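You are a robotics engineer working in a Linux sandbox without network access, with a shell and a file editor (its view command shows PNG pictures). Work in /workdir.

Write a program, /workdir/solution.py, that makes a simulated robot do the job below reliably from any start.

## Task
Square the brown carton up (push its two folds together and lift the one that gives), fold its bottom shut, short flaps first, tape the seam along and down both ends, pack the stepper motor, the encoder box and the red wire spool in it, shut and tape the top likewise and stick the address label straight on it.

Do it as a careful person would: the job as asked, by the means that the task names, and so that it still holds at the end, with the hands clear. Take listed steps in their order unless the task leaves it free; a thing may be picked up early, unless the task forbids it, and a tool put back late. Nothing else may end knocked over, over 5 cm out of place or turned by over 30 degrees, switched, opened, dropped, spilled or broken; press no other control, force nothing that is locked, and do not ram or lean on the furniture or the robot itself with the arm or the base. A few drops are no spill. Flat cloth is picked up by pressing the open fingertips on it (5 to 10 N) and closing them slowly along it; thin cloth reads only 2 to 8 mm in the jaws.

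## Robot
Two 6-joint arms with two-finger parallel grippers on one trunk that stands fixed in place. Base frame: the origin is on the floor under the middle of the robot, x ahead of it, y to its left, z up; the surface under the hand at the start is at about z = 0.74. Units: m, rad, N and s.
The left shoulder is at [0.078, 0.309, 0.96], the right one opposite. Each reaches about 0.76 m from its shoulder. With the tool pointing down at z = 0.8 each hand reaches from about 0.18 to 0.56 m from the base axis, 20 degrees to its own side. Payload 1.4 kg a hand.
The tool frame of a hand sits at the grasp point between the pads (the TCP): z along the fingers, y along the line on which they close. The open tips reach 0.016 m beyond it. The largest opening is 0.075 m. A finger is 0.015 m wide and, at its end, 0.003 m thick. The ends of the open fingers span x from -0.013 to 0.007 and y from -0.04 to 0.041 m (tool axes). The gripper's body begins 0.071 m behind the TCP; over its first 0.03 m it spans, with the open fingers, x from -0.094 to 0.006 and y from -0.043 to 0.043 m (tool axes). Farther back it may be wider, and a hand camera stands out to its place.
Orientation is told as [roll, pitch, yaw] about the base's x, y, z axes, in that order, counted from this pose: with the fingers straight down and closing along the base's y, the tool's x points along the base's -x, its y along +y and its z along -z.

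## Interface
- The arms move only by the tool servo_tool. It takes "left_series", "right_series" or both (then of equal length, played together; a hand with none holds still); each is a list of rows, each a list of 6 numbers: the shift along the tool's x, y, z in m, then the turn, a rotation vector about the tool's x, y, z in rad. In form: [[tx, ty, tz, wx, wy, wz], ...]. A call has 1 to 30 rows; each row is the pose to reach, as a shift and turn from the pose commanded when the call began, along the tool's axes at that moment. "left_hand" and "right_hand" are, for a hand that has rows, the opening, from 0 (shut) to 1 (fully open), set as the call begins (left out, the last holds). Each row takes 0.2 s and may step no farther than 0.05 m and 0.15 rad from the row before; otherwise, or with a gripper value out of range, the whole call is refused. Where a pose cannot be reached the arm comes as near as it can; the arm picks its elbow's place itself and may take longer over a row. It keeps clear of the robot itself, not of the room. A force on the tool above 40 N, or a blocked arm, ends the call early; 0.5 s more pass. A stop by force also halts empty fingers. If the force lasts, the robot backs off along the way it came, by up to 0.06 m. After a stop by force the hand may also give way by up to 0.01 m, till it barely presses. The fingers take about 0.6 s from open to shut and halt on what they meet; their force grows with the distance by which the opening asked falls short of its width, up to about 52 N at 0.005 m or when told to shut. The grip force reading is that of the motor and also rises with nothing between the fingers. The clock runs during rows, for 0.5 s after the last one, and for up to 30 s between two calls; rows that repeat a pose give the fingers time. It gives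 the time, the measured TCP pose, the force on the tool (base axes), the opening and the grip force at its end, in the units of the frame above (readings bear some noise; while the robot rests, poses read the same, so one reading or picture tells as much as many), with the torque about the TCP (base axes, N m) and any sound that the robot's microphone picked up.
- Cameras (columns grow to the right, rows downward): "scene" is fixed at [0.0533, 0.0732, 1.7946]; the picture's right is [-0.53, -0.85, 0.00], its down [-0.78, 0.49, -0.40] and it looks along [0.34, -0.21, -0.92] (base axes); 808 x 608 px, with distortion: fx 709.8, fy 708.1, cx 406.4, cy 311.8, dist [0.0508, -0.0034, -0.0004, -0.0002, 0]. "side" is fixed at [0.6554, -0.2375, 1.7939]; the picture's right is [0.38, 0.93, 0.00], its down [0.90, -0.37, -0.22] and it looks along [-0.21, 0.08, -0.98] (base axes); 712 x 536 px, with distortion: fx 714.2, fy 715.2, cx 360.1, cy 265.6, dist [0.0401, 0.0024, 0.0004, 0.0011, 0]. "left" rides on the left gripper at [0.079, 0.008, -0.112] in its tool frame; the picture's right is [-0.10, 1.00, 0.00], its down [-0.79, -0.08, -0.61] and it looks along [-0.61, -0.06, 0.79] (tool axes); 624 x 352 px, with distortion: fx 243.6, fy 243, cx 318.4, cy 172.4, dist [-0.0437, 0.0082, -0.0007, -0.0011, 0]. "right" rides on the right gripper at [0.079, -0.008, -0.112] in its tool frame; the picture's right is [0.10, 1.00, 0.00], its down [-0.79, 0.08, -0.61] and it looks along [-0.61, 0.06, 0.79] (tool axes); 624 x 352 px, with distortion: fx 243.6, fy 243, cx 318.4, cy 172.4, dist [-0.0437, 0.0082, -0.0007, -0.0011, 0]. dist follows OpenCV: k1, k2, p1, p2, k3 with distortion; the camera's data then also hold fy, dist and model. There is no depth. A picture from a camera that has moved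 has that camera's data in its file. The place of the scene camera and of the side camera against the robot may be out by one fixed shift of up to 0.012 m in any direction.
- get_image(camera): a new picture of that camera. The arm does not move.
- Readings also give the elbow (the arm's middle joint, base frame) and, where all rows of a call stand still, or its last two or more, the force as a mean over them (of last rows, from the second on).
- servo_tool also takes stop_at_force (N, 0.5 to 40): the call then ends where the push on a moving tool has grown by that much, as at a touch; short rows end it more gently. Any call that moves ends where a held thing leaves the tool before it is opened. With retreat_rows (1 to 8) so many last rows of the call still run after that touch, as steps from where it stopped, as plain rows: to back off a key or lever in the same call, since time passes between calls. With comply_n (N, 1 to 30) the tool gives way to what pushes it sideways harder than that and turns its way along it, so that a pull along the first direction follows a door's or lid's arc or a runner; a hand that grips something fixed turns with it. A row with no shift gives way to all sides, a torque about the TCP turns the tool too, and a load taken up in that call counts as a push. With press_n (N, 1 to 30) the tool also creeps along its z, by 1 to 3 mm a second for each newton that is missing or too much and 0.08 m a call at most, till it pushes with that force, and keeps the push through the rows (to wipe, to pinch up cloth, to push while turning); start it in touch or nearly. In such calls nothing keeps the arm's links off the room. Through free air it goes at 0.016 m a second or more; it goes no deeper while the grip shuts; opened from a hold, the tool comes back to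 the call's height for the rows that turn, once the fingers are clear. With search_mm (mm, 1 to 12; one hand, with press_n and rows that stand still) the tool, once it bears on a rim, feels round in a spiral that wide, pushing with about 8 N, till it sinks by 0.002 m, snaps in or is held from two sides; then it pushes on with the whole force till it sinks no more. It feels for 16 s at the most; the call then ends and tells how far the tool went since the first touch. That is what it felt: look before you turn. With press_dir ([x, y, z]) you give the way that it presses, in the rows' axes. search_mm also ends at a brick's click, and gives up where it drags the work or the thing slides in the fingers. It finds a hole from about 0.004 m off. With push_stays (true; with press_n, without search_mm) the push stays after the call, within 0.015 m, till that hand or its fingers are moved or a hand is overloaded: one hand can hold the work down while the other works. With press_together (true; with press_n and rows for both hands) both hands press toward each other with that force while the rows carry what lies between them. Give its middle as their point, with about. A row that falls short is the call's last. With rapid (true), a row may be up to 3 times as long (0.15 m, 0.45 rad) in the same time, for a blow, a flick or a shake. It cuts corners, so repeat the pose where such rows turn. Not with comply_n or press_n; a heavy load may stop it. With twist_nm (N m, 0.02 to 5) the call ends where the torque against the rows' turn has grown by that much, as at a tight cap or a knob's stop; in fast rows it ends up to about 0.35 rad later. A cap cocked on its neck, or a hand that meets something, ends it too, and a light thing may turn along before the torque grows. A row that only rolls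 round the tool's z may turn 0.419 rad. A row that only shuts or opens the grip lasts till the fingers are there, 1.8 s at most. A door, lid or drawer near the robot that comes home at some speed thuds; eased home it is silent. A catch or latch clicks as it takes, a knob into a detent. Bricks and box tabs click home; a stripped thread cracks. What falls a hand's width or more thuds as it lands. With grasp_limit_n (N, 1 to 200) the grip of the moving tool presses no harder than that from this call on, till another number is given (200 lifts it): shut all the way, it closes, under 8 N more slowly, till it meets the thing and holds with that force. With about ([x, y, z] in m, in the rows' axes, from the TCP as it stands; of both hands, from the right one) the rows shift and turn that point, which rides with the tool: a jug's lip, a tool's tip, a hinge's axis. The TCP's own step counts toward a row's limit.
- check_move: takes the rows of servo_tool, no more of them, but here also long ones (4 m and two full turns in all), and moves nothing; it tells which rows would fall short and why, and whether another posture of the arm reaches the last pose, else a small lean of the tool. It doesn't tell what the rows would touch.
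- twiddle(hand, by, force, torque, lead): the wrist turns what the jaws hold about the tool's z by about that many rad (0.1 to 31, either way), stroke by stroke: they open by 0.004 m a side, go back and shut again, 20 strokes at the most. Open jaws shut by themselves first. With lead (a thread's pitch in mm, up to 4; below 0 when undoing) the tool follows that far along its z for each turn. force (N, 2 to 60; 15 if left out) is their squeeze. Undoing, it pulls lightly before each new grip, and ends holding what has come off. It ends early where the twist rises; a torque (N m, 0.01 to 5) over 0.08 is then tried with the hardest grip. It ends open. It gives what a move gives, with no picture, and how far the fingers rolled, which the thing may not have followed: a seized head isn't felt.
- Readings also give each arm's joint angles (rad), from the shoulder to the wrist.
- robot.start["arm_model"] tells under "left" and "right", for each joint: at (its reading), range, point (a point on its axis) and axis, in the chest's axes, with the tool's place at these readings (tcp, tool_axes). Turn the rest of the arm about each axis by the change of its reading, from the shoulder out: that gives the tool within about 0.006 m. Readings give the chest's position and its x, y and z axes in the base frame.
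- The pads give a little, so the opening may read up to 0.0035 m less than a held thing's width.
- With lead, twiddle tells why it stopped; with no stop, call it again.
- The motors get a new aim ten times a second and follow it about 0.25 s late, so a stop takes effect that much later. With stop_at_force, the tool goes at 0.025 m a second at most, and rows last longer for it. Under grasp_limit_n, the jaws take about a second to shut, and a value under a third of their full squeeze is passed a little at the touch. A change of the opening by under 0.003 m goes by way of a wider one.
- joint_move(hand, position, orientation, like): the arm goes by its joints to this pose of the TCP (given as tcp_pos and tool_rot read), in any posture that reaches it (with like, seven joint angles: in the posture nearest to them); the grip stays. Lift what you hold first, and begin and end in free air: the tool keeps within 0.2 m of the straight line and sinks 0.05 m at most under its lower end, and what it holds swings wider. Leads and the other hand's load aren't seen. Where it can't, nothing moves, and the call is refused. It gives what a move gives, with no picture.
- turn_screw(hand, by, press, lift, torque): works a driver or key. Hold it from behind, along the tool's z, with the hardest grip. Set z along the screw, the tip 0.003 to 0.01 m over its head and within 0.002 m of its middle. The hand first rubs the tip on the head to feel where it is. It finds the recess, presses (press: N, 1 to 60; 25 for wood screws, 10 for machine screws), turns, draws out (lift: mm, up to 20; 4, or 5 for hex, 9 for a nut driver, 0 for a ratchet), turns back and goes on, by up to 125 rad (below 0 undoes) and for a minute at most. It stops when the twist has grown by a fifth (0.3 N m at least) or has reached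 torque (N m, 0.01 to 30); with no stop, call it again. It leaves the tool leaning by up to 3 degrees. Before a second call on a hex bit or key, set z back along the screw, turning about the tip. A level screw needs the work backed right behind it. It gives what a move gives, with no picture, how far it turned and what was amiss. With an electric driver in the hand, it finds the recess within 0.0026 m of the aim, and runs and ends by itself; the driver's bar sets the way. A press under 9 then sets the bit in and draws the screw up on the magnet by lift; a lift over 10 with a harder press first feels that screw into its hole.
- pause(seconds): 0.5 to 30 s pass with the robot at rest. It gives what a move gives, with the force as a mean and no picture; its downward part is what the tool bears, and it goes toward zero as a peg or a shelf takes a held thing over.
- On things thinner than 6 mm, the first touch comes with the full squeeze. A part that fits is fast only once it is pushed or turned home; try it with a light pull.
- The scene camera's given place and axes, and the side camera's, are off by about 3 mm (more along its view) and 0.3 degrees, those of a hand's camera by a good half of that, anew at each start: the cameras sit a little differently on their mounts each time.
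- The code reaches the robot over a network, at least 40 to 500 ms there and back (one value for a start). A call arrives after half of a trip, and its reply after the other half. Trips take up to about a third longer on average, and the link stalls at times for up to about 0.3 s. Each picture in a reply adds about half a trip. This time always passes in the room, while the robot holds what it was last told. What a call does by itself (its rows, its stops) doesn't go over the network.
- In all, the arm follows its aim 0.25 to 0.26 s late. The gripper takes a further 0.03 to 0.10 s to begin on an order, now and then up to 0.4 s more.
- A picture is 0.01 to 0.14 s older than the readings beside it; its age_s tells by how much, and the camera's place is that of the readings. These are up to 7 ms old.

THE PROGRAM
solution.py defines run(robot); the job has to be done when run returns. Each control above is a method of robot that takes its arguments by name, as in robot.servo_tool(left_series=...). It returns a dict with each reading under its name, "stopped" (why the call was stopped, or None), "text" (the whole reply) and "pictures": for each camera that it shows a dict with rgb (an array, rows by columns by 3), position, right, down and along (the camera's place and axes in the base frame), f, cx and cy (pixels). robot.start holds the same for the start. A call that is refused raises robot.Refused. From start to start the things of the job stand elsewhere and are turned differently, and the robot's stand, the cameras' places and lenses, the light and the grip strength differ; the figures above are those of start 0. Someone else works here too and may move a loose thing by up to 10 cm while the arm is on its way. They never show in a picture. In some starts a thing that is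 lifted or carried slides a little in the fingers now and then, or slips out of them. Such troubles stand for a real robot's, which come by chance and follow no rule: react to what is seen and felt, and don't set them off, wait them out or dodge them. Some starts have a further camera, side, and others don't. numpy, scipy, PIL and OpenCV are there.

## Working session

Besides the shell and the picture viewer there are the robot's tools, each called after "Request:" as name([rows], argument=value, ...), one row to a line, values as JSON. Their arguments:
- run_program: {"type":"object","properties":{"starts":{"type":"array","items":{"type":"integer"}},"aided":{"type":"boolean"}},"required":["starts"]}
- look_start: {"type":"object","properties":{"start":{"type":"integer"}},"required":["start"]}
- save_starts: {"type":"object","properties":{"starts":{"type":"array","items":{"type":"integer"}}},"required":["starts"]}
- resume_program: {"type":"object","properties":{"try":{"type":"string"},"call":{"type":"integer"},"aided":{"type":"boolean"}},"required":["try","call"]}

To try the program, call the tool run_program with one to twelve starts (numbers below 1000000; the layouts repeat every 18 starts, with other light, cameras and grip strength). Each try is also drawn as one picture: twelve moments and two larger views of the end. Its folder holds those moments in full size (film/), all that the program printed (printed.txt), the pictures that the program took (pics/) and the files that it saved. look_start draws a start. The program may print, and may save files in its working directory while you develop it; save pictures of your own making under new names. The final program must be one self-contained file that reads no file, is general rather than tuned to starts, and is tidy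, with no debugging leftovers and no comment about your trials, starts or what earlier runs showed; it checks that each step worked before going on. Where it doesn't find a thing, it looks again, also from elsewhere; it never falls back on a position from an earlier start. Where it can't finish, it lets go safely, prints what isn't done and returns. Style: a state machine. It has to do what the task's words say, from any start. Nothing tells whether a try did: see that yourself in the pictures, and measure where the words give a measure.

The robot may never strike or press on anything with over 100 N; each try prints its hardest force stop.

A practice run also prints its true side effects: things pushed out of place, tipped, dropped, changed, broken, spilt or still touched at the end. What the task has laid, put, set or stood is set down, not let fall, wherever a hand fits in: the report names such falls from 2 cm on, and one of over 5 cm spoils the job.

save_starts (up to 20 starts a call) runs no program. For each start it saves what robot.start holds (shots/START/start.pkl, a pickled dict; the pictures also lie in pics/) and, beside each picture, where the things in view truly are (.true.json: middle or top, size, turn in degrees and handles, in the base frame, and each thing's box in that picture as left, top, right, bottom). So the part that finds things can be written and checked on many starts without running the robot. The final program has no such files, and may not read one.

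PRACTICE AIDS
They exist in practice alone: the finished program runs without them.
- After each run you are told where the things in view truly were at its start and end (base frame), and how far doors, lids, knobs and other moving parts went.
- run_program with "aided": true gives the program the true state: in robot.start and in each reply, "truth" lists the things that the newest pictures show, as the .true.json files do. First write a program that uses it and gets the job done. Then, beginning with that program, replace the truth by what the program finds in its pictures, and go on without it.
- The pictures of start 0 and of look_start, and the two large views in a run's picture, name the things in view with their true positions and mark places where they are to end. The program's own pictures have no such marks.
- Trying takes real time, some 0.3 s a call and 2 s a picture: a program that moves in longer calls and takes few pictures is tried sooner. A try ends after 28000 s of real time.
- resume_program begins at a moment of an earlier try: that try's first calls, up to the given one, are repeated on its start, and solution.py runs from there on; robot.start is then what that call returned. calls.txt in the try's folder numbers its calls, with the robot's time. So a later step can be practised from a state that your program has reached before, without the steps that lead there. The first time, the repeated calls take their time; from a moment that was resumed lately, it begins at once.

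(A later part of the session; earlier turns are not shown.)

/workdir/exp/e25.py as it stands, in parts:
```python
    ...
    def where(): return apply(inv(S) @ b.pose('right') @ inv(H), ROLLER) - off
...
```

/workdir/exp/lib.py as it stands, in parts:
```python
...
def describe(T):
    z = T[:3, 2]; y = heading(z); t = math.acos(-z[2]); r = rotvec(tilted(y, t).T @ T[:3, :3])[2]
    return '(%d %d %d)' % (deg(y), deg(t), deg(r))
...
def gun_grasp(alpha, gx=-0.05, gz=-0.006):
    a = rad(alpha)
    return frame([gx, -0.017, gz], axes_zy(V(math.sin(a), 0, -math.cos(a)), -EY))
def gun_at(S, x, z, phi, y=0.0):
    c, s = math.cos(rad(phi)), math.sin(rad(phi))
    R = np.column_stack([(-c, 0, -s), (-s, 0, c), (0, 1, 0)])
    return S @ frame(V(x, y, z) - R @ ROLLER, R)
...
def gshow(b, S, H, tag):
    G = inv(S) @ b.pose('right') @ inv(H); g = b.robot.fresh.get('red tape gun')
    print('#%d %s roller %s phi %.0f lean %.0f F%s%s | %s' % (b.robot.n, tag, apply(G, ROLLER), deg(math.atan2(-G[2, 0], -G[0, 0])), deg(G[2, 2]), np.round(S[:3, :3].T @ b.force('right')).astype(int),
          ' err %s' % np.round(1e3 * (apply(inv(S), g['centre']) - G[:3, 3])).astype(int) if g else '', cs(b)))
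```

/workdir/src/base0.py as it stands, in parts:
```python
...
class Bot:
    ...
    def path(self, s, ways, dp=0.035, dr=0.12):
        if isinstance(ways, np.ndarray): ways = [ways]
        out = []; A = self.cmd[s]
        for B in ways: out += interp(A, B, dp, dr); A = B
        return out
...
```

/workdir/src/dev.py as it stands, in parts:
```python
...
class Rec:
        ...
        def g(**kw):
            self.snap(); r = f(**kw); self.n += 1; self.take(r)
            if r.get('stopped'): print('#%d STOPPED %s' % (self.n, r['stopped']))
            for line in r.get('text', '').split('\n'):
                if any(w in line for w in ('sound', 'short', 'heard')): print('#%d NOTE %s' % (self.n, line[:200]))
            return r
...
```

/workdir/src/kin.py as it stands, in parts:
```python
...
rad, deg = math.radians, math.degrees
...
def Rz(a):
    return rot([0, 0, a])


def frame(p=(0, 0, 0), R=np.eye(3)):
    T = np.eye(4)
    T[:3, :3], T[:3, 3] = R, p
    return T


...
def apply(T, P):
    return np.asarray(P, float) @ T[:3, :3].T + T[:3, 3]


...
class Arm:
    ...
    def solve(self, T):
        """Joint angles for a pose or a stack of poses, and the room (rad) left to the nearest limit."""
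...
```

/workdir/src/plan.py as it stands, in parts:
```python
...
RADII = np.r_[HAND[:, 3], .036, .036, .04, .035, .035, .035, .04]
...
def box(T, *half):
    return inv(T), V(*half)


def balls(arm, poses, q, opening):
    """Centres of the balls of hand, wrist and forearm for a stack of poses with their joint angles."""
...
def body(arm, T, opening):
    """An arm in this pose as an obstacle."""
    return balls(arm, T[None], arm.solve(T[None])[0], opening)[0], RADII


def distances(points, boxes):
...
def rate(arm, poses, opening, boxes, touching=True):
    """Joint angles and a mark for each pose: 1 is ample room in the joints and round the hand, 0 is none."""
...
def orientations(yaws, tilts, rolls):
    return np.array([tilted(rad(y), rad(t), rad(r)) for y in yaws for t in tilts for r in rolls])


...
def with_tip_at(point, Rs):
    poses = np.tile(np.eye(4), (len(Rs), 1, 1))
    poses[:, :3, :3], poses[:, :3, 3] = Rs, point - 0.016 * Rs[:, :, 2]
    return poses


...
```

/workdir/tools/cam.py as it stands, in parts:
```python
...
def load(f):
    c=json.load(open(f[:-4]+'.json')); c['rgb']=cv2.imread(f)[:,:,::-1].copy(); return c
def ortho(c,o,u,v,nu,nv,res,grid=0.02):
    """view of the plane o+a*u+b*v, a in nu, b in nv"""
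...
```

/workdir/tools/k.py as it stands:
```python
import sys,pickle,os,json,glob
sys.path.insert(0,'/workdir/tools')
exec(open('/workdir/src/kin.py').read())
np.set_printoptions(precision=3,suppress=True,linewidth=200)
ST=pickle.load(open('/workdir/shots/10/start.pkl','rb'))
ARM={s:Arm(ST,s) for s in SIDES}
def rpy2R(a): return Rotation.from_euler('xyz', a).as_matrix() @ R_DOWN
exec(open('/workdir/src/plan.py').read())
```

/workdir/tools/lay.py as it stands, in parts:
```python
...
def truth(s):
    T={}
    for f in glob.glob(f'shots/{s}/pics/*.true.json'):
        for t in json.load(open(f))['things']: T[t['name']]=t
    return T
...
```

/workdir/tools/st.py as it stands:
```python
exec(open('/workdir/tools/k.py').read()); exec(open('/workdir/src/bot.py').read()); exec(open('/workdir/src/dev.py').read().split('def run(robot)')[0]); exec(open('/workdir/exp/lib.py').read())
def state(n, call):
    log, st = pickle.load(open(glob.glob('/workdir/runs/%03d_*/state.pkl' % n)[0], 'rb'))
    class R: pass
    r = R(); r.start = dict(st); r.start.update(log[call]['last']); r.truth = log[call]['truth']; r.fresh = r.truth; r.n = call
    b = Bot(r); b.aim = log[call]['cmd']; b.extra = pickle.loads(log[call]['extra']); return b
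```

```bash
cd /workdir; cat > tools/s3.py <<'E'
exec(open('/workdir/tools/st.py').read())
WAY=[(-.15,-.055,86),(-.1255,-.055,86),(-.1255,.01,86),(-.06,.016,80),(.02,.016,66),(.1,.016,44),(.1255,0,42),(.1255,-.05,42),(.135,-.05,70)]
def gun_boxes(G): return [box(G@frame([.036,.009,0]),.05,.05,.029),box(G@frame([-.088,-.017,0]),.066,.011,.016),box(G@frame([.11,-.03,0]),.043,.032,.029)]
TRUNK=box(frame([-.02,0,.86]),.15,.45,.06)
Rs=orientations(range(-180,180,15),range(0,71,10),range(-180,180,30))
def ev(x,y,yaw,al,h):
    S=frame([x,y,h],Rz(rad(yaw))); H=gun_grasp(al)
    G=[gun_at(S,*w) for w in WAY]; P=np.array([g@H for g in G])
    q,room=ARM['right'].solve(P)
    if room.min()<0.05: return deg(room.min()),None
    _,mk=rate(ARM['right'],P,.022,[TRUNK],False)
    cart=[box(S@frame([0,0,-(h-.74)/2]),.1135,.0835,(h-.74)/2),box(frame([.5,-.2,.69]),1,1,.05),TRUNK]
    obs=sum([gun_boxes(g) for g in G[4:]],[])+[body(ARM['right'],T,.022) for T in P[4:]]
    best=(-9,)
    for px in (-.08,-.04,0,.06):
        poses=with_tip_at(apply(S,[px,-.055,.004]),Rs)
        ql,m=rate(ARM['left'],poses,0,cart)
        ok=np.where(m>.4)[0]
        if len(ok)==0: continue
        c=(distances(balls(ARM['left'],poses[ok],ql[ok],0),obs)-RADII).min(1)
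        sc=np.minimum(c/.02,m[ok]); i=sc.argmax()
        if sc[i]>best[0]: best=(round(sc[i],2),px,describe(poses[ok[i]]),int(c[i]*1e3))
    return deg(room.min()),round(mk.min(),1),best
for h in (.911,.835):
  for al in (0,):
    for yaw in (100,115,130,145,160,175):
        out=[]
        for x in (.35,.4,.45,.5,.55):
            for y in (-.3,-.2,-.1,0):
                r=ev(x,y,yaw,al,h)
                if r[1] is not None and r[2][0]>0: out.append((min(r[0]/17,r[1],r[2][0]),x,y,int(r[0]),r[1],r[2]))
        out.sort(reverse=True); print(h,al,yaw,len(out))
        for o in out[:5]: print('    ',str(o[1:]).replace('np.float64',''))
E
time python3 tools/s3.py
```

```text
0.911 0 100 3
     (0.35, 0, 16, (1.0), ((0.35), 0.06, '(-119 40 -29)', 7))
     (0.35, -0.1, 14, (0.8), ((0.31), 0.06, '(-105 40 -29)', 6))
     (0.35, -0.3, 17, (1.0), ((0.3), 0.06, '(-105 70 -59)', 5))
0.911 0 115 12
     (0.4, -0.2, 24, (1.0), ((1.0), 0.06, '(-105 70 0)', 21))
     (0.35, 0, 24, (1.0), ((1.0), 0, '(-105 50 -29)', 22))
     (0.35, -0.1, 20, (1.0), ((1.0), 0.06, '(-119 59 0)', 21))
     (0.35, -0.2, 21, (1.0), ((1.0), 0, '(-105 70 0)', 21))
     (0.4, 0, 32, (1.0), ((0.9), 0.06, '(-105 50 -29)', 18))
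0.911 0 130 16
     (0.55, -0.2, 28, (1.0), ((1.0), 0.06, '(-90 70 0)', 21))
     (0.5, -0.1, 30, (1.0), ((1.0), 0.06, '(-90 59 -60)', 27))
     (0.5, -0.2, 21, (1.0), ((1.0), 0, '(-90 70 0)', 21))
     (0.45, 0, 37, (1.0), ((1.0), 0.06, '(-90 59 -60)', 21))
     (0.45, -0.1, 29, (1.0), ((1.0), 0, '(-105 70 0)', 21))
0.911 0 145 13
     (0.55, 0, 32, (1.0), ((1.0), 0, '(-90 70 0)', 21))
     (0.55, -0.1, 28, (1.0), ((1.0), -0.04, '(-75 70 0)', 21))
     (0.5, 0, 31, (1.0), ((1.0), -0.08, '(-75 70 0)', 21))
     (0.5, -0.1, 22, (1.0), ((1.0), -0.08, '(-75 70 0)', 21))
     (0.45, 0, 30, (1.0), ((1.0), -0.08, '(-90 50 -149)', 24))
0.911 0 160 8
     (0.5, 0, 26, (1.0), ((1.0), -0.08, '(-90 59 29)', 23))
     (0.45, 0, 22, (1.0), ((1.0), -0.08, '(-90 50 -149)', 40))
     (0.4, 0, 20, (1.0), ((1.0), -0.08, '(-105 60 -180)', 51))
     (0.35, 0, 20, (0.8), ((1.0), -0.08, '(-105 20 -180)', 21))
     (0.5, -0.1, 9, (0.6), ((1.0), -0.08, '(-75 59 -119)', 38))
0.911 0 175 3
     (0.45, 0, 9, (0.6), ((1.0), -0.08, '(-90 40 -149)', 29))
     (0.4, 0, 6, (0.4), ((1.0), -0.08, '(-90 29 -119)', 27))
     (0.35, 0, 5, (0.3), ((1.0), -0.08, '(-105 30 -180)', 23))
0.835 0 100 4
     (0.4, 0, 15, (0.9), ((0.86), 0.06, '(-105 70 -29)', 17))
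     (0.4, -0.1, 9, (0.6), ((0.59), 0.06, '(-105 50 -29)', 11))
     (0.35, 0, 6, (0.3), ((1.0), 0.06, '(-135 29 149)', 22))
     (0.45, 0, 20, (1.0), ((0.16), 0.06, '(-105 40 -29)', 3))
0.835 0 115 11
     (0.45, 0, 22, (1.0), ((1.0), 0.06, '(-105 40 -60)', 23))
     (0.45, -0.1, 20, (0.9), ((0.56), 0.06, '(-90 50 -29)', 11))
     (0.5, 0, 26, (1.0), ((0.52), 0.06, '(-90 50 -29)', 10))
     (0.45, -0.2, 8, (0.5), ((1.0), 0.06, '(-105 70 0)', 20))
     (0.4, 0, 19, (0.3), ((1.0), -0.04, '(-105 70 0)', 21))
0.835 0 130 11
     (0.5, 0, 24, (1.0), ((1.0), 0.06, '(-90 40 -60)', 23))
     (0.55, -0.1, 14, (0.9), ((1.0), 0.06, '(-90 70 0)', 21))
     (0.5, -0.1, 11, (0.7), ((1.0), 0, '(-90 59 -29)', 20))
     (0.55, 0, 27, (1.0), ((0.49), 0.06, '(-90 70 0)', 9))
     (0.45, 0, 22, (0.3), ((1.0), -0.08, '(-90 70 0)', 21))
0.835 0 145 6
     (0.55, 0, 15, (0.9), ((1.0), -0.04, '(-75 70 0)', 21))
     (0.5, 0, 13, (0.6), ((1.0), -0.08, '(-90 70 0)', 37))
     (0.45, 0, 11, (0.3), ((1.0), -0.08, '(-90 50 -149)', 24))
     (0.55, -0.1, 4, (0.3), ((1.0), -0.04, '(-75 70 0)', 21))
     (0.4, 0, 10, (-0.2), ((1.0), -0.08, '(-105 20 -180)', 28))
0.835 0 160 2
     (0.55, 0, 6, (0.4), ((1.0), -0.08, '(-75 70 -29)', 49))
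     (0.5, 0, 3, (0.2), ((1.0), -0.08, '(-90 59 29)', 23))
0.835 0 175 0
real	0m31.673s
user	0m31.100s
sys	0m0.747s
```

```bash
cd /workdir; cat tools/lay.py; cat tools/cam.py; python3 - <<'P'
import json,glob
print(json.load(open(glob.glob('/workdir/shots/10/pics/*scene*.true.json')[0])) if glob.glob('/workdir/shots/10/pics/*scene*.true.json') else glob.glob('/workdir/shots/10/*/*'))
P
```

```text
import json,glob,pickle,sys,numpy as np
np.set_printoptions(precision=3,suppress=True)
def truth(s):
    T={}
    for f in glob.glob(f'shots/{s}/pics/*.true.json'):
        for t in json.load(open(f))['things']: T[t['name']]=t
    return T
if __name__=='__main__':
  names=set()
  for s in range(18):
    T=truth(s);names|=set(T)
    d=pickle.load(open(f'shots/{s}/start.pkl','rb'))
    def f(n):
        t=T.get(n)
        if not t: return '---'
        return '%.3f %.3f %4d'%(t['centre'][0],t['centre'][1],t.get('yaw',0))
    bw=T['brown carton back wall'];lw=T['brown carton left wall']
    print(s,'carton',f('brown carton'),'bw',bw['pivot'],bw['axis'][:2],'lw',lw['pivot'],'|mot',f('stepper motor'),'|enc',f('encoder box'),'|sp',f('red wire spool'),'|feed',f('label feeder'),'|leaf',f('carton leaflet'))
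    print('     scene',d['pictures']['scene']['position'],round(d['pictures']['scene']['f']),'side',d['pictures']['side']['position'] if 'side' in d['pictures'] else None,'chest',d['chest position'])
  print(names)
  for s in range(18):
    T=truth(s)
    for n in T:
        if 'tape' in n or 'gun' in n: print(s,T[n])
import numpy as np,cv2,json
def proj(c,P):
    P=np.atleast_2d(P)-np.array(c['position']); R=np.array([c['right'],c['down'],c['along']])
    K=np.array([[c['f'],0,c['cx']],[0,c.get('fy',c['f']),c['cy']],[0,0,1.]])
    return cv2.projectPoints(P@R.T,np.zeros(3),np.zeros(3),K,np.array(c.get('dist',[0]*5),float))[0][:,0]
def ray(c,uv):
    K=np.array([[c['f'],0,c['cx']],[0,c.get('fy',c['f']),c['cy']],[0,0,1.]])
    n=cv2.undistortPoints(np.array(uv,float).reshape(-1,1,2),K,np.array(c.get('dist',[0]*5),float))[:,0]
    return np.c_[n,np.ones(len(n))]@np.array([c['right'],c['down'],c['along']])
def load(f):
    c=json.load(open(f[:-4]+'.json')); c['rgb']=cv2.imread(f)[:,:,::-1].copy(); return c
def ortho(c,o,u,v,nu,nv,res,grid=0.02):
    """view of the plane o+a*u+b*v, a in nu, b in nv"""
    a=np.arange(nu[0],nu[1],res);b=np.arange(nv[0],nv[1],res)
    A,B=np.meshgrid(a,b);P=np.array(o)+A[...,None]*u+B[...,None]*v
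    uv=proj(c,P.reshape(-1,3)).reshape(*A.shape,2).astype(np.float32)
    im=cv2.remap(c['rgb'][:,:,::-1],uv[...,0],uv[...,1],cv2.INTER_CUBIC)
    im=(255*(im/255.)**0.7).astype(np.uint8); ov=im.copy()
    if grid:
        for x in np.arange(np.ceil(nu[0]/grid)*grid,nu[1],grid):
            i=int(round((x-nu[0])/res));cv2.line(ov,(i,0),(i,len(b)),(0,255,255),1);cv2.putText(im,'%d'%round(x*1e3),(i+1,len(b)-4),0,0.35,(0,0,255));cv2.putText(ov,'%d'%round(x*1e3),(i+1,len(b)-4),0,0.35,(0,0,255))
        for x in np.arange(np.ceil(nv[0]/grid)*grid,nv[1],grid):
            i=int(round((x-nv[0])/res));cv2.line(ov,(0,i),(len(a),i),(0,255,255),1);cv2.putText(im,'%d'%round(x*1e3),(1,i-1),0,0.35,(0,0,255));cv2.putText(ov,'%d'%round(x*1e3),(1,i-1),0,0.35,(0,0,255))
    return cv2.addWeighted(im,0.75,ov,0.25,0)
{'time_s': 0.0, 'things': [{'name': 'brown carton', 'centre': [0.45, -0.11, 0.742], 'size': [0.22, 0.091, 0.004], 'yaw': -90.0, 'tilt': 0, 'foot_top_z': [0.74, 0.743]}, {'name': 'stepper motor', 'centre': [0.615, 0.005, 0.77], 'size': [0.042, 0.042, 0.06], 'yaw': -65.0, 'tilt': 0, 'foot_top_z': [0.74, 0.8], 'box': [415, 330, 448, 369]}, {'name': 'brown carton inside', 'top': [0.41, -0.11, 0.823], 'size': [0.208, 0.148], 'yaw': -90.0}, {'name': 'encoder box', 'centre': [0.308, 0.22, 0.762], 'size': [0.075, 0.048, 0.045], 'yaw': 65.0, 'tilt': 0, 'foot_top_z': [0.74, 0.785], 'box': [197, 324, 234, 363]}, {'name': 'red wire spool', 'centre': [0.505, 0.165, 0.759], 'size': [0.052, 0.052, 0.038], 'yaw': 92.0, 'tilt': 0, 'foot_top_z': [0.74, 0.778], 'box': [319, 322, 348, 352]}, {'name': 'address label', 'centre': [0.575, 0.145, 0.815], 'size': [0.062, 0.095, 0.0], 'yaw': -90.0, 'tilt': 0, 'foot_top_z': [0.814, 0.816], 'box': [342, 296, 405, 313]}, {'name': 'brown carton left bottom flap',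 'centre': [0.368, -0.08, 0.748], 'handles': [[0.335, -0.105, 0.749]], 'moves': 'turns', 'axis': [0.0, -1.0, 0.03], 'pivot': [0.408, -0.08, 0.748], 'now': 0.0, 'shut_open': [90.0, 0.0], 'box': [271, 383, 363, 427]}, {'name': 'brown carton front bottom flap', 'centre': [0.364, -0.11, 0.742], 'handles': [[0.331, -0.074, 0.742]], 'moves': 'turns', 'axis': [0.0, 1.0, 0.0], 'pivot': [0.404, -0.11, 0.742], 'now': 0.0, 'shut_open': [90.0, 0.0], 'box': [268, 394, 329, 452]}, {'name': 'brown carton left wall', 'centre': [0.45, -0.08, 0.748], 'moves': 'turns', 'axis': [-1.0, 0.0, 0.0], 'pivot': [0.45, -0.16, 0.749], 'now': 2.0, 'shut_open': [90.0, 0.0], 'box': [319, 373, 415, 415]}, {'name': 'brown carton back bottom flap', 'centre': [0.364, -0.27, 0.751], 'handles': [[0.332, -0.305, 0.751]], 'moves': 'turns', 'axis': [0.0, -1.0, 0.0], 'pivot': [0.404, -0.27, 0.751], 'now': 0.0, 'shut_open': [90.0, 0.0], 'box': [309, 416, 441, 499]}, {'name': 'brown carton right bottom flap', 'centre': [0.368, -0.3, 0.745], 'handles': [[0.335, -0.274, 0.744]], 'moves': 'turns', 'axis': [0.0, 1.0, -0.03], 'pivot': [0.408, -0.3, 0.745], 'now': -0.0, 'shut_open': [90.0, 0.0], 'box': [329, 450, 443, 501]}, {'name': 'brown carton back wall', 'centre': [0.45, -0.27, 0.751], 'moves': 'turns', 'axis': [-1.0, 0.0, 0.0], 'pivot': [0.45, -0.38, 0.749], 'now': 178.0, 'shut_open': [90.0, 0.0], 'box': [360, 403, 507, 484]}, {'name': 'brown carton left top flap', 'centre': [0.532, -0.08, 0.748], 'handles': [[0.565, -0.08, 0.748]], 'moves': 'turns', 'axis': [0.0, 1.0, -0.03], 'pivot': [0.492, -0.08, 0.748], 'now': 0.0, 'shut_open': [90.0, 0.0], 'box': [369, 365, 462, 403]}, {'name': 'brown carton front top flap', 'centre': [0.536, -0.11, 0.742], 'handles': [[0.569, -0.11, 0.742]], 'moves': 'turns', 'axis': [0.0,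 -1.0, 0.0], 'pivot': [0.496, -0.11, 0.742], 'now': 0.0, 'shut_open': [90.0, 0.0]}, {'name': 'brown carton right wall', 'centre': [0.45, -0.3, 0.745], 'moves': 'turns', 'axis': [-1.0, 0.0, 0.0], 'pivot': [0.45, -0.22, 0.743], 'now': 2.0, 'shut_open': [90.0, 0.0], 'box': [443, 467, 505, 485]}, {'name': 'brown carton back top flap', 'centre': [0.536, -0.27, 0.751], 'handles': [[0.569, -0.27, 0.751]], 'moves': 'turns', 'axis': [0.0, 1.0, 0.0], 'pivot': [0.496, -0.27, 0.751], 'now': 0.0, 'shut_open': [90.0, 0.0], 'box': [420, 394, 556, 464]}]}
```

```bash
cd /workdir; cat > tools/maps.py <<'E'
import sys; sys.path.insert(0,'tools')
from lay import *
import cv2
def alltruth(s):
    T={}
    for k in glob.glob('shots/*'):
        if int(k.split('/')[1])%18==s: T.update(truth(int(k.split('/')[1])))
    return T
if __name__=='__main__':
  ims=[]
  for s in range(18):
    T=alltruth(s); im=np.full((290,400,3),255,np.uint8)
    P=lambda p:(int(130-p[1]*350),int(310-p[0]*350))
    for v in np.arange(.1,.9,.1): cv2.line(im,P((v,.4)),P((v,-.8)),(225,225,225)); cv2.putText(im,'%.1f'%v,(0,P((v,0))[1]),0,.3,(0,0,0))
    for v in np.arange(-.7,.4,.1): cv2.line(im,P((0,v)),P((.9,v)),(225,225,225) if abs(v)>.01 else (150,150,150))
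    def rect(c,sz,yaw,col):
        a=np.radians(yaw); u=np.array([np.cos(a),np.sin(a)]); v=np.array([-u[1],u[0]])
        cv2.polylines(im,[np.array([P(np.array(c[:2])+u*sz[0]/2*i+v*sz[1]/2*j) for i,j in((1,1),(1,-1),(-1,-1),(-1,1))])],True,col,2)
    for n,t in T.items():
        if 'size' in t and 'centre' in t and 'brown' not in n: rect(t['centre'],t['size'],t['yaw'],(0,0,220) if 'red' in n else (200,0,0) if 'enc' in n else (60,60,60))
    c=T['brown carton']; a=np.radians(c['yaw']); rect(np.array(c['centre'][:2])+.08*np.array([np.cos(a),np.sin(a)]),(.38,.251),c['yaw'],(0,120,200))
    g=T.get('red tape gun'); cv2.putText(im,'%d gun %s'%(s,g['centre'][:2] if g else ''),(150,285),0,.45,(0,0,0))
    if g: x0=g['centre'][0]-.224; cv2.line(im,P((x0,g['centre'][1]+.79)),P((x0,g['centre'][1]-.14)),(0,160,0),2)
    ims.append(cv2.copyMakeBorder(im,1,1,1,1,0))
    print(s,[n for n in T if 'brown' not in n and n not in('stepper motor','encoder box','red wire spool','address label','label feeder','red tape gun')])
  ims+=[ims[0]*0]*2
  cv2.imwrite('v/a.png',np.vstack([np.hstack(ims[i:i+5]) for i in range(0,20,5)]))
E
python3 tools/maps.py | tr '\n' ' '
```

```text
0 ['carton leaflet'] 1 [] Traceback (most recent call last):
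  File "/workdir/tools/maps.py", line 21, in <module>
    c=T['brown carton']; a=np.radians(c['yaw']); rect(np.array(c['centre'][:2])+.08*np.array([np.cos(a),np.sin(a)]),(.38,.251),c['yaw'],(0,120,200))
      ~^^^^^^^^^^^^^^^^
KeyError: 'brown carton'
```

View /workdir/v/a.png

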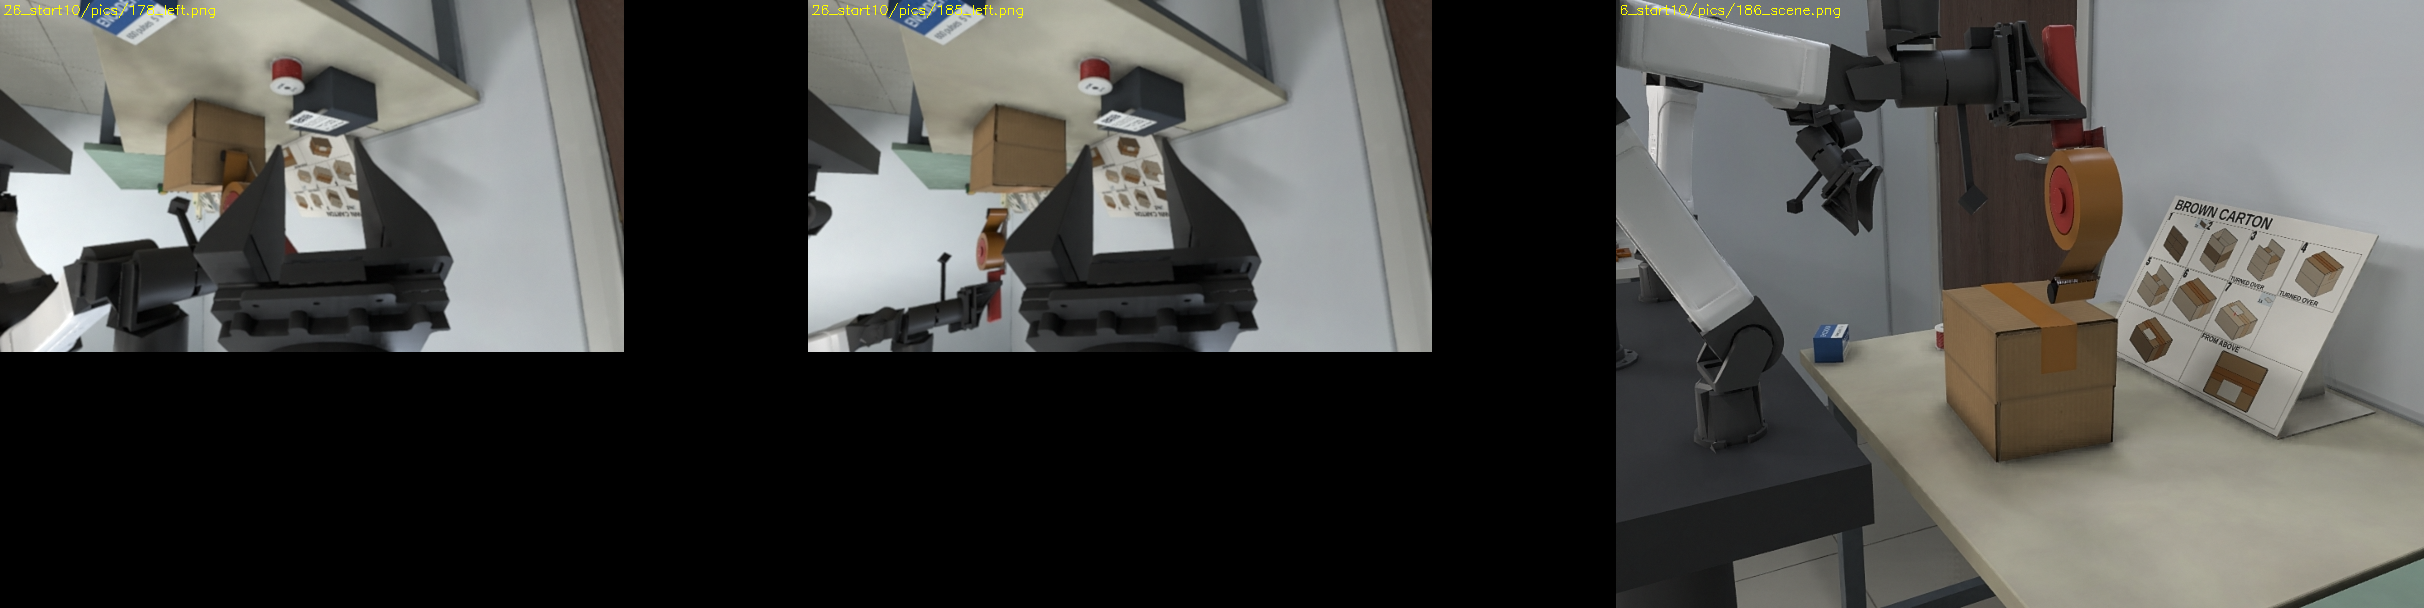

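```bash
cd /workdir; sed -i "s|    c=T\['brown carton'\]; a=.*|    bw,lw=T['brown carton back wall'],T['brown carton left wall']; u=np.array(bw['pivot'][:2])-lw['pivot'][:2]; u/=np.linalg.norm(u); rect(np.array(bw['pivot'][:2])-.19*u,(.38,.251),np.degrees(np.arctan2(u[1],u[0])),(0,120,200))|" tools/maps.py; python3 tools/maps.py | tr '\n' ' '
```

```text
0 ['carton leaflet'] 1 [] 2 [] 3 [] 4 [] 5 [] 6 [] 7 [] 8 [] 9 [] 10 [] 11 [] 12 [] 13 [] 14 [] 15 [] 16 [] 17 [] 
```

View /workdir/v/a.png

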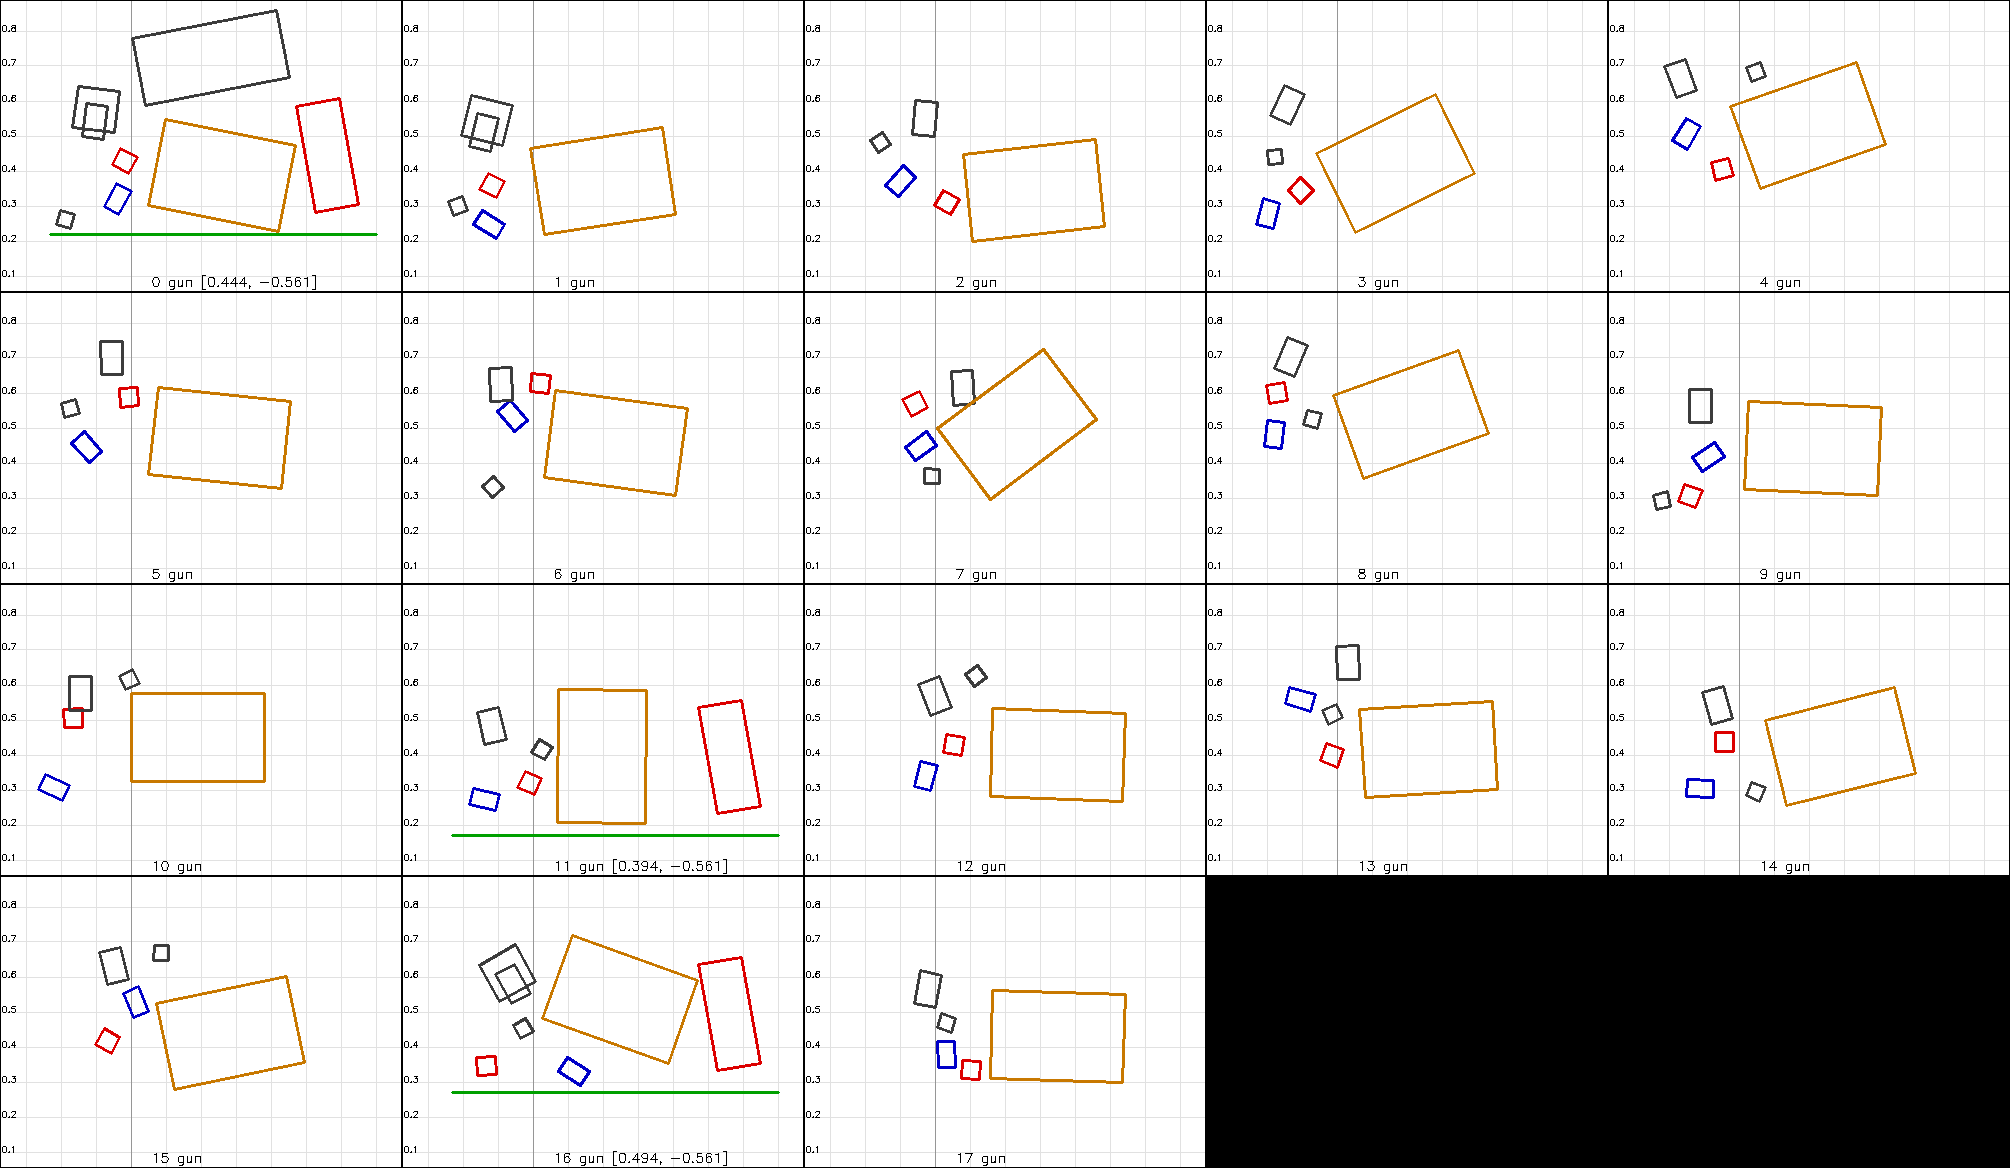

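```bash
cd /workdir; cat > tools/s4.py <<'E'
exec(open('/workdir/tools/s3.py').read().split('for h in (.911')[0])
print('pick: margin at turn 0/10/20/28')
for al in (0,10,15,20,25):
    s='al %2d'%al
    for gx_,gy_ in ((.394,-.56),(.494,-.51),(.494,-.66),(.594,-.51),(.594,-.56),(.594,-.66)):
        G=frame([gx_,gy_,.769],Rz(rad(10))); T=G@gun_grasp(al,-.055)
        s+=' | '+' '.join('%3d'%deg(min(ARM['right'].solve(frame(T[:3,3]+[0,0,dz],Rz(rad(t))@T[:3,:3]))[1] for dz in (0,.05))) for t in (0,10,20,28))
    print(s)
ys=(-.3,-.25,-.2,-.15,-.1)
for h in (.911,.835):
  for al in (10,20):
    print('h',h,'al',al,' rows x; cols yaw 110|120|130 x y',ys)
    for x in (.35,.4,.45,.5,.55):
        s='%.2f'%x
        for yaw in (110,120,130):
            s+=' |'
            for y in ys:
                r=ev(x,y,yaw,al,h); s+=' %3d/%-3s'%(r[0],'' if r[1] is None else '%.1f'%max(0,min(r[1] if r[1]<r[0]/17.3-.1 else 1,r[2][0])))
        print(s)
E
time python3 tools/s4.py
```

```text
pick: margin at turn 0/10/20/28
al  0 |  -1   9  19  27 | -16  -5   4  13 |  -2  -4 -17 -28 | -22 -12  -1   6 | -18 -18 -29 -40 | -122 -134 -148 -160
al 10 |   2  13  23  31 | -13  -2   8  16 |   0  10  -4 -25 | -21 -10   0   9 | -16  -5   2 -17 | -71 -96 -123 -146
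al 15 |   3  14  25  33 | -12  -1   9  18 |   0  11   0 -25 | -20  -9   1  10 | -15  -4   6  -8 | -48 -78 -112 -141
al 20 |   5  16  27  35 | -12   0  10  19 |   1  12   4 -26 | -20  -9   2  11 | -15  -4   7   0 | -27 -62 -102 -137
al 25 |   6  18  29  38 | -11   0  11  21 |   1  13   7 -28 | -20  -8   2  12 | -15  -3   7   7 |  -7 -48 -94 -133
h 0.911 al 10  rows x; cols yaw 110|120|130 x y (-0.3, -0.25, -0.2, -0.15, -0.1)
0.35 |  22/1.0  20/1.0  19/1.0  18/0.8  17/0.7 |  15/1.0  23/1.0  23/1.0  23/1.0  22/1.0 |   9/1.0  15/1.0  23/1.0  27/1.0  28/1.0
0.40 |  25/0.8  30/0.6  27/0.3  25/0.0  23/0.1 |  15/1.0  24/1.0  31/1.0  31/1.0  30/1.0 |   8/1.0  14/1.0  22/1.0  31/1.0  36/1.0
0.45 |  29/0.2  36/0.1  34/0.0  32/0.0  29/0.0 |  18/0.9  26/1.0  35/1.0  39/0.9  37/0.5 |   9/1.0  16/1.0  24/1.0  34/1.0  42/1.0
0.50 |  35/0.0  43/0.0  41/0.0  38/0.0  35/0.0 |  23/0.3  31/0.9  41/0.8  46/0.2  43/0.0 |  13/1.0  20/1.0  28/1.0  38/1.0  46/1.0
0.55 |  42/0.0  48/0.0  47/0.0  43/0.0  40/0.0 |  30/0.0  38/0.3  44/0.0  49/0.0  49/0.0 |  20/0.3  26/0.9  34/1.0  41/1.0  46/0.7
h 0.911 al 20  rows x; cols yaw 110|120|130 x y (-0.3, -0.25, -0.2, -0.15, -0.1)
0.35 |  19/1.0  17/1.0  16/1.0  16/0.8  15/0.6 |  20/1.0  20/1.0  19/1.0  19/1.0  19/1.0 |  20/1.0  21/1.0  22/1.0  22/1.0  23/1.0
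0.40 |  27/0.8  24/0.6  22/0.3  21/0.0  20/0.0 |  26/1.0  29/1.0  27/1.0  25/1.0  24/1.0 |  17/1.0  24/1.0  32/1.0  31/1.0  30/1.0
0.45 |  36/0.2  32/0.1  29/0.0  26/0.0  24/0.0 |  27/0.9  36/1.0  35/1.0  32/0.9  30/0.5 |  18/1.0  25/1.0  34/1.0  39/1.0  37/1.0
0.50 |  43/0.0  38/0.0  34/0.0  32/0.0  29/0.0 |  32/0.3  41/0.9  42/0.8  39/0.2  36/0.0 |  21/1.0  28/1.0  37/1.0  45/1.0  44/1.0
0.55 |  47/0.0  44/0.0  40/0.0  37/0.0  34/0.0 |  38/0.0  43/0.3  48/0.0  45/0.0  42/0.0 | -21/     11/0.9  34/1.0  45/1.0  50/0.7
h 0.835 al 10  rows x; cols yaw 110|120|130 x y (-0.3, -0.25, -0.2, -0.15, -0.1)
0.35 |   7/1.0  14/0.7  16/0.7  13/0.7  13/1.0 |   3/0.0   7/0.0  14/0.0  20/0.0  19/0.0 |  -5/      3/0.0   7/0.0  15/0.0  25/0.0
0.40 |  11/0.9  18/0.9  25/1.0  23/1.0  22/1.0 |   5/1.0  10/1.0  18/1.0  27/1.0  29/1.0 |  -6/      3/1.0  10/1.0  18/1.0  27/1.0
0.45 |  17/0.2  24/0.2  32/0.1  32/0.1  29/0.3 |   9/1.0  16/1.0  23/1.0  31/1.0  37/1.0 |  -2/      6/1.0  15/1.0  23/1.0  28/1.0
0.50 |  23/0.0  28/0.0  34/0.0  38/0.0  35/0.0 |  16/0.6  21/0.9  26/0.9  31/0.8  37/0.6 |   3/1.0  11/1.0  19/1.0  23/1.0  29/1.0
0.55 |  26/0.0  30/0.0  36/0.0  42/0.0  40/0.0 |  19/0.0  23/0.3  28/0.1  33/0.0  39/0.0 |  11/0.5  17/0.9  21/1.0  25/1.0  30/1.0
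h 0.835 al 20  rows x; cols yaw 110|120|130 x y (-0.3, -0.25, -0.2, -0.15, -0.1)
0.35 |  18/0.0  17/0.0  16/0.0  16/0.0  15/0.0 |  13/0.0  18/0.0  19/0.0  19/0.0  19/0.0 |   7/0.0  13/0.0  18/0.0  22/0.0  23/0.0
0.40 |  21/0.9  24/0.9  22/1.0  21/1.0  20/1.0 |  14/1.0  20/1.0  27/1.0  25/1.0  24/1.0 |   3/1.0  12/0.4  20/0.4  27/0.4  30/0.4
0.45 |  27/0.2  32/0.2  29/0.1  26/0.1  24/0.2 |  17/1.0  25/1.0  32/1.0  32/1.0  30/1.0 |   5/1.0  14/1.0  24/1.0  32/1.0  37/1.0
0.50 |  35/0.0  38/0.0  34/0.0  32/0.0  29/0.0 |  23/0.6  32/0.9  39/0.9  39/0.8  36/0.6 |  10/1.0  18/1.0  28/1.0  38/1.0  44/1.0
0.55 |  44/0.0  44/0.0  40/0.0  37/0.0  34/0.0 |  30/0.0  39/0.3  46/0.1  45/0.0  42/0.0 |  17/0.5  25/0.9  34/1.0  43/1.0  48/1.0
real	0m47.335s
user	0m46.570s
sys	0m0.656s
```

```bash
cd /workdir; cat > tools/orth.py <<'E'
import sys,glob; sys.path.insert(0,'tools')
from cam import *
ims=[]
for s in range(18):
    cams=[load(f) for k in glob.glob('shots/*') if int(k.split('/')[1])%18==s for f in glob.glob(k+'/pics/*_s*.png')]
    c=min(cams,key=lambda c:c['along'][2])
    im=ortho(c,[0,0,.76],np.array([0,-1,0]),np.array([-1,0,0]),(-.35,.85),(-.9,-.1),.003,.1)
    ims.append(cv2.putText(im,str(s),(180,20),0,.7,(0,255,255),2))
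ims+=[ims[0]*0]*2
cv2.imwrite('v/a.png',np.vstack([np.hstack(ims[i:i+5]) for i in range(0,20,5)]))
E
python3 tools/orth.py
```

```text
(no output)
```

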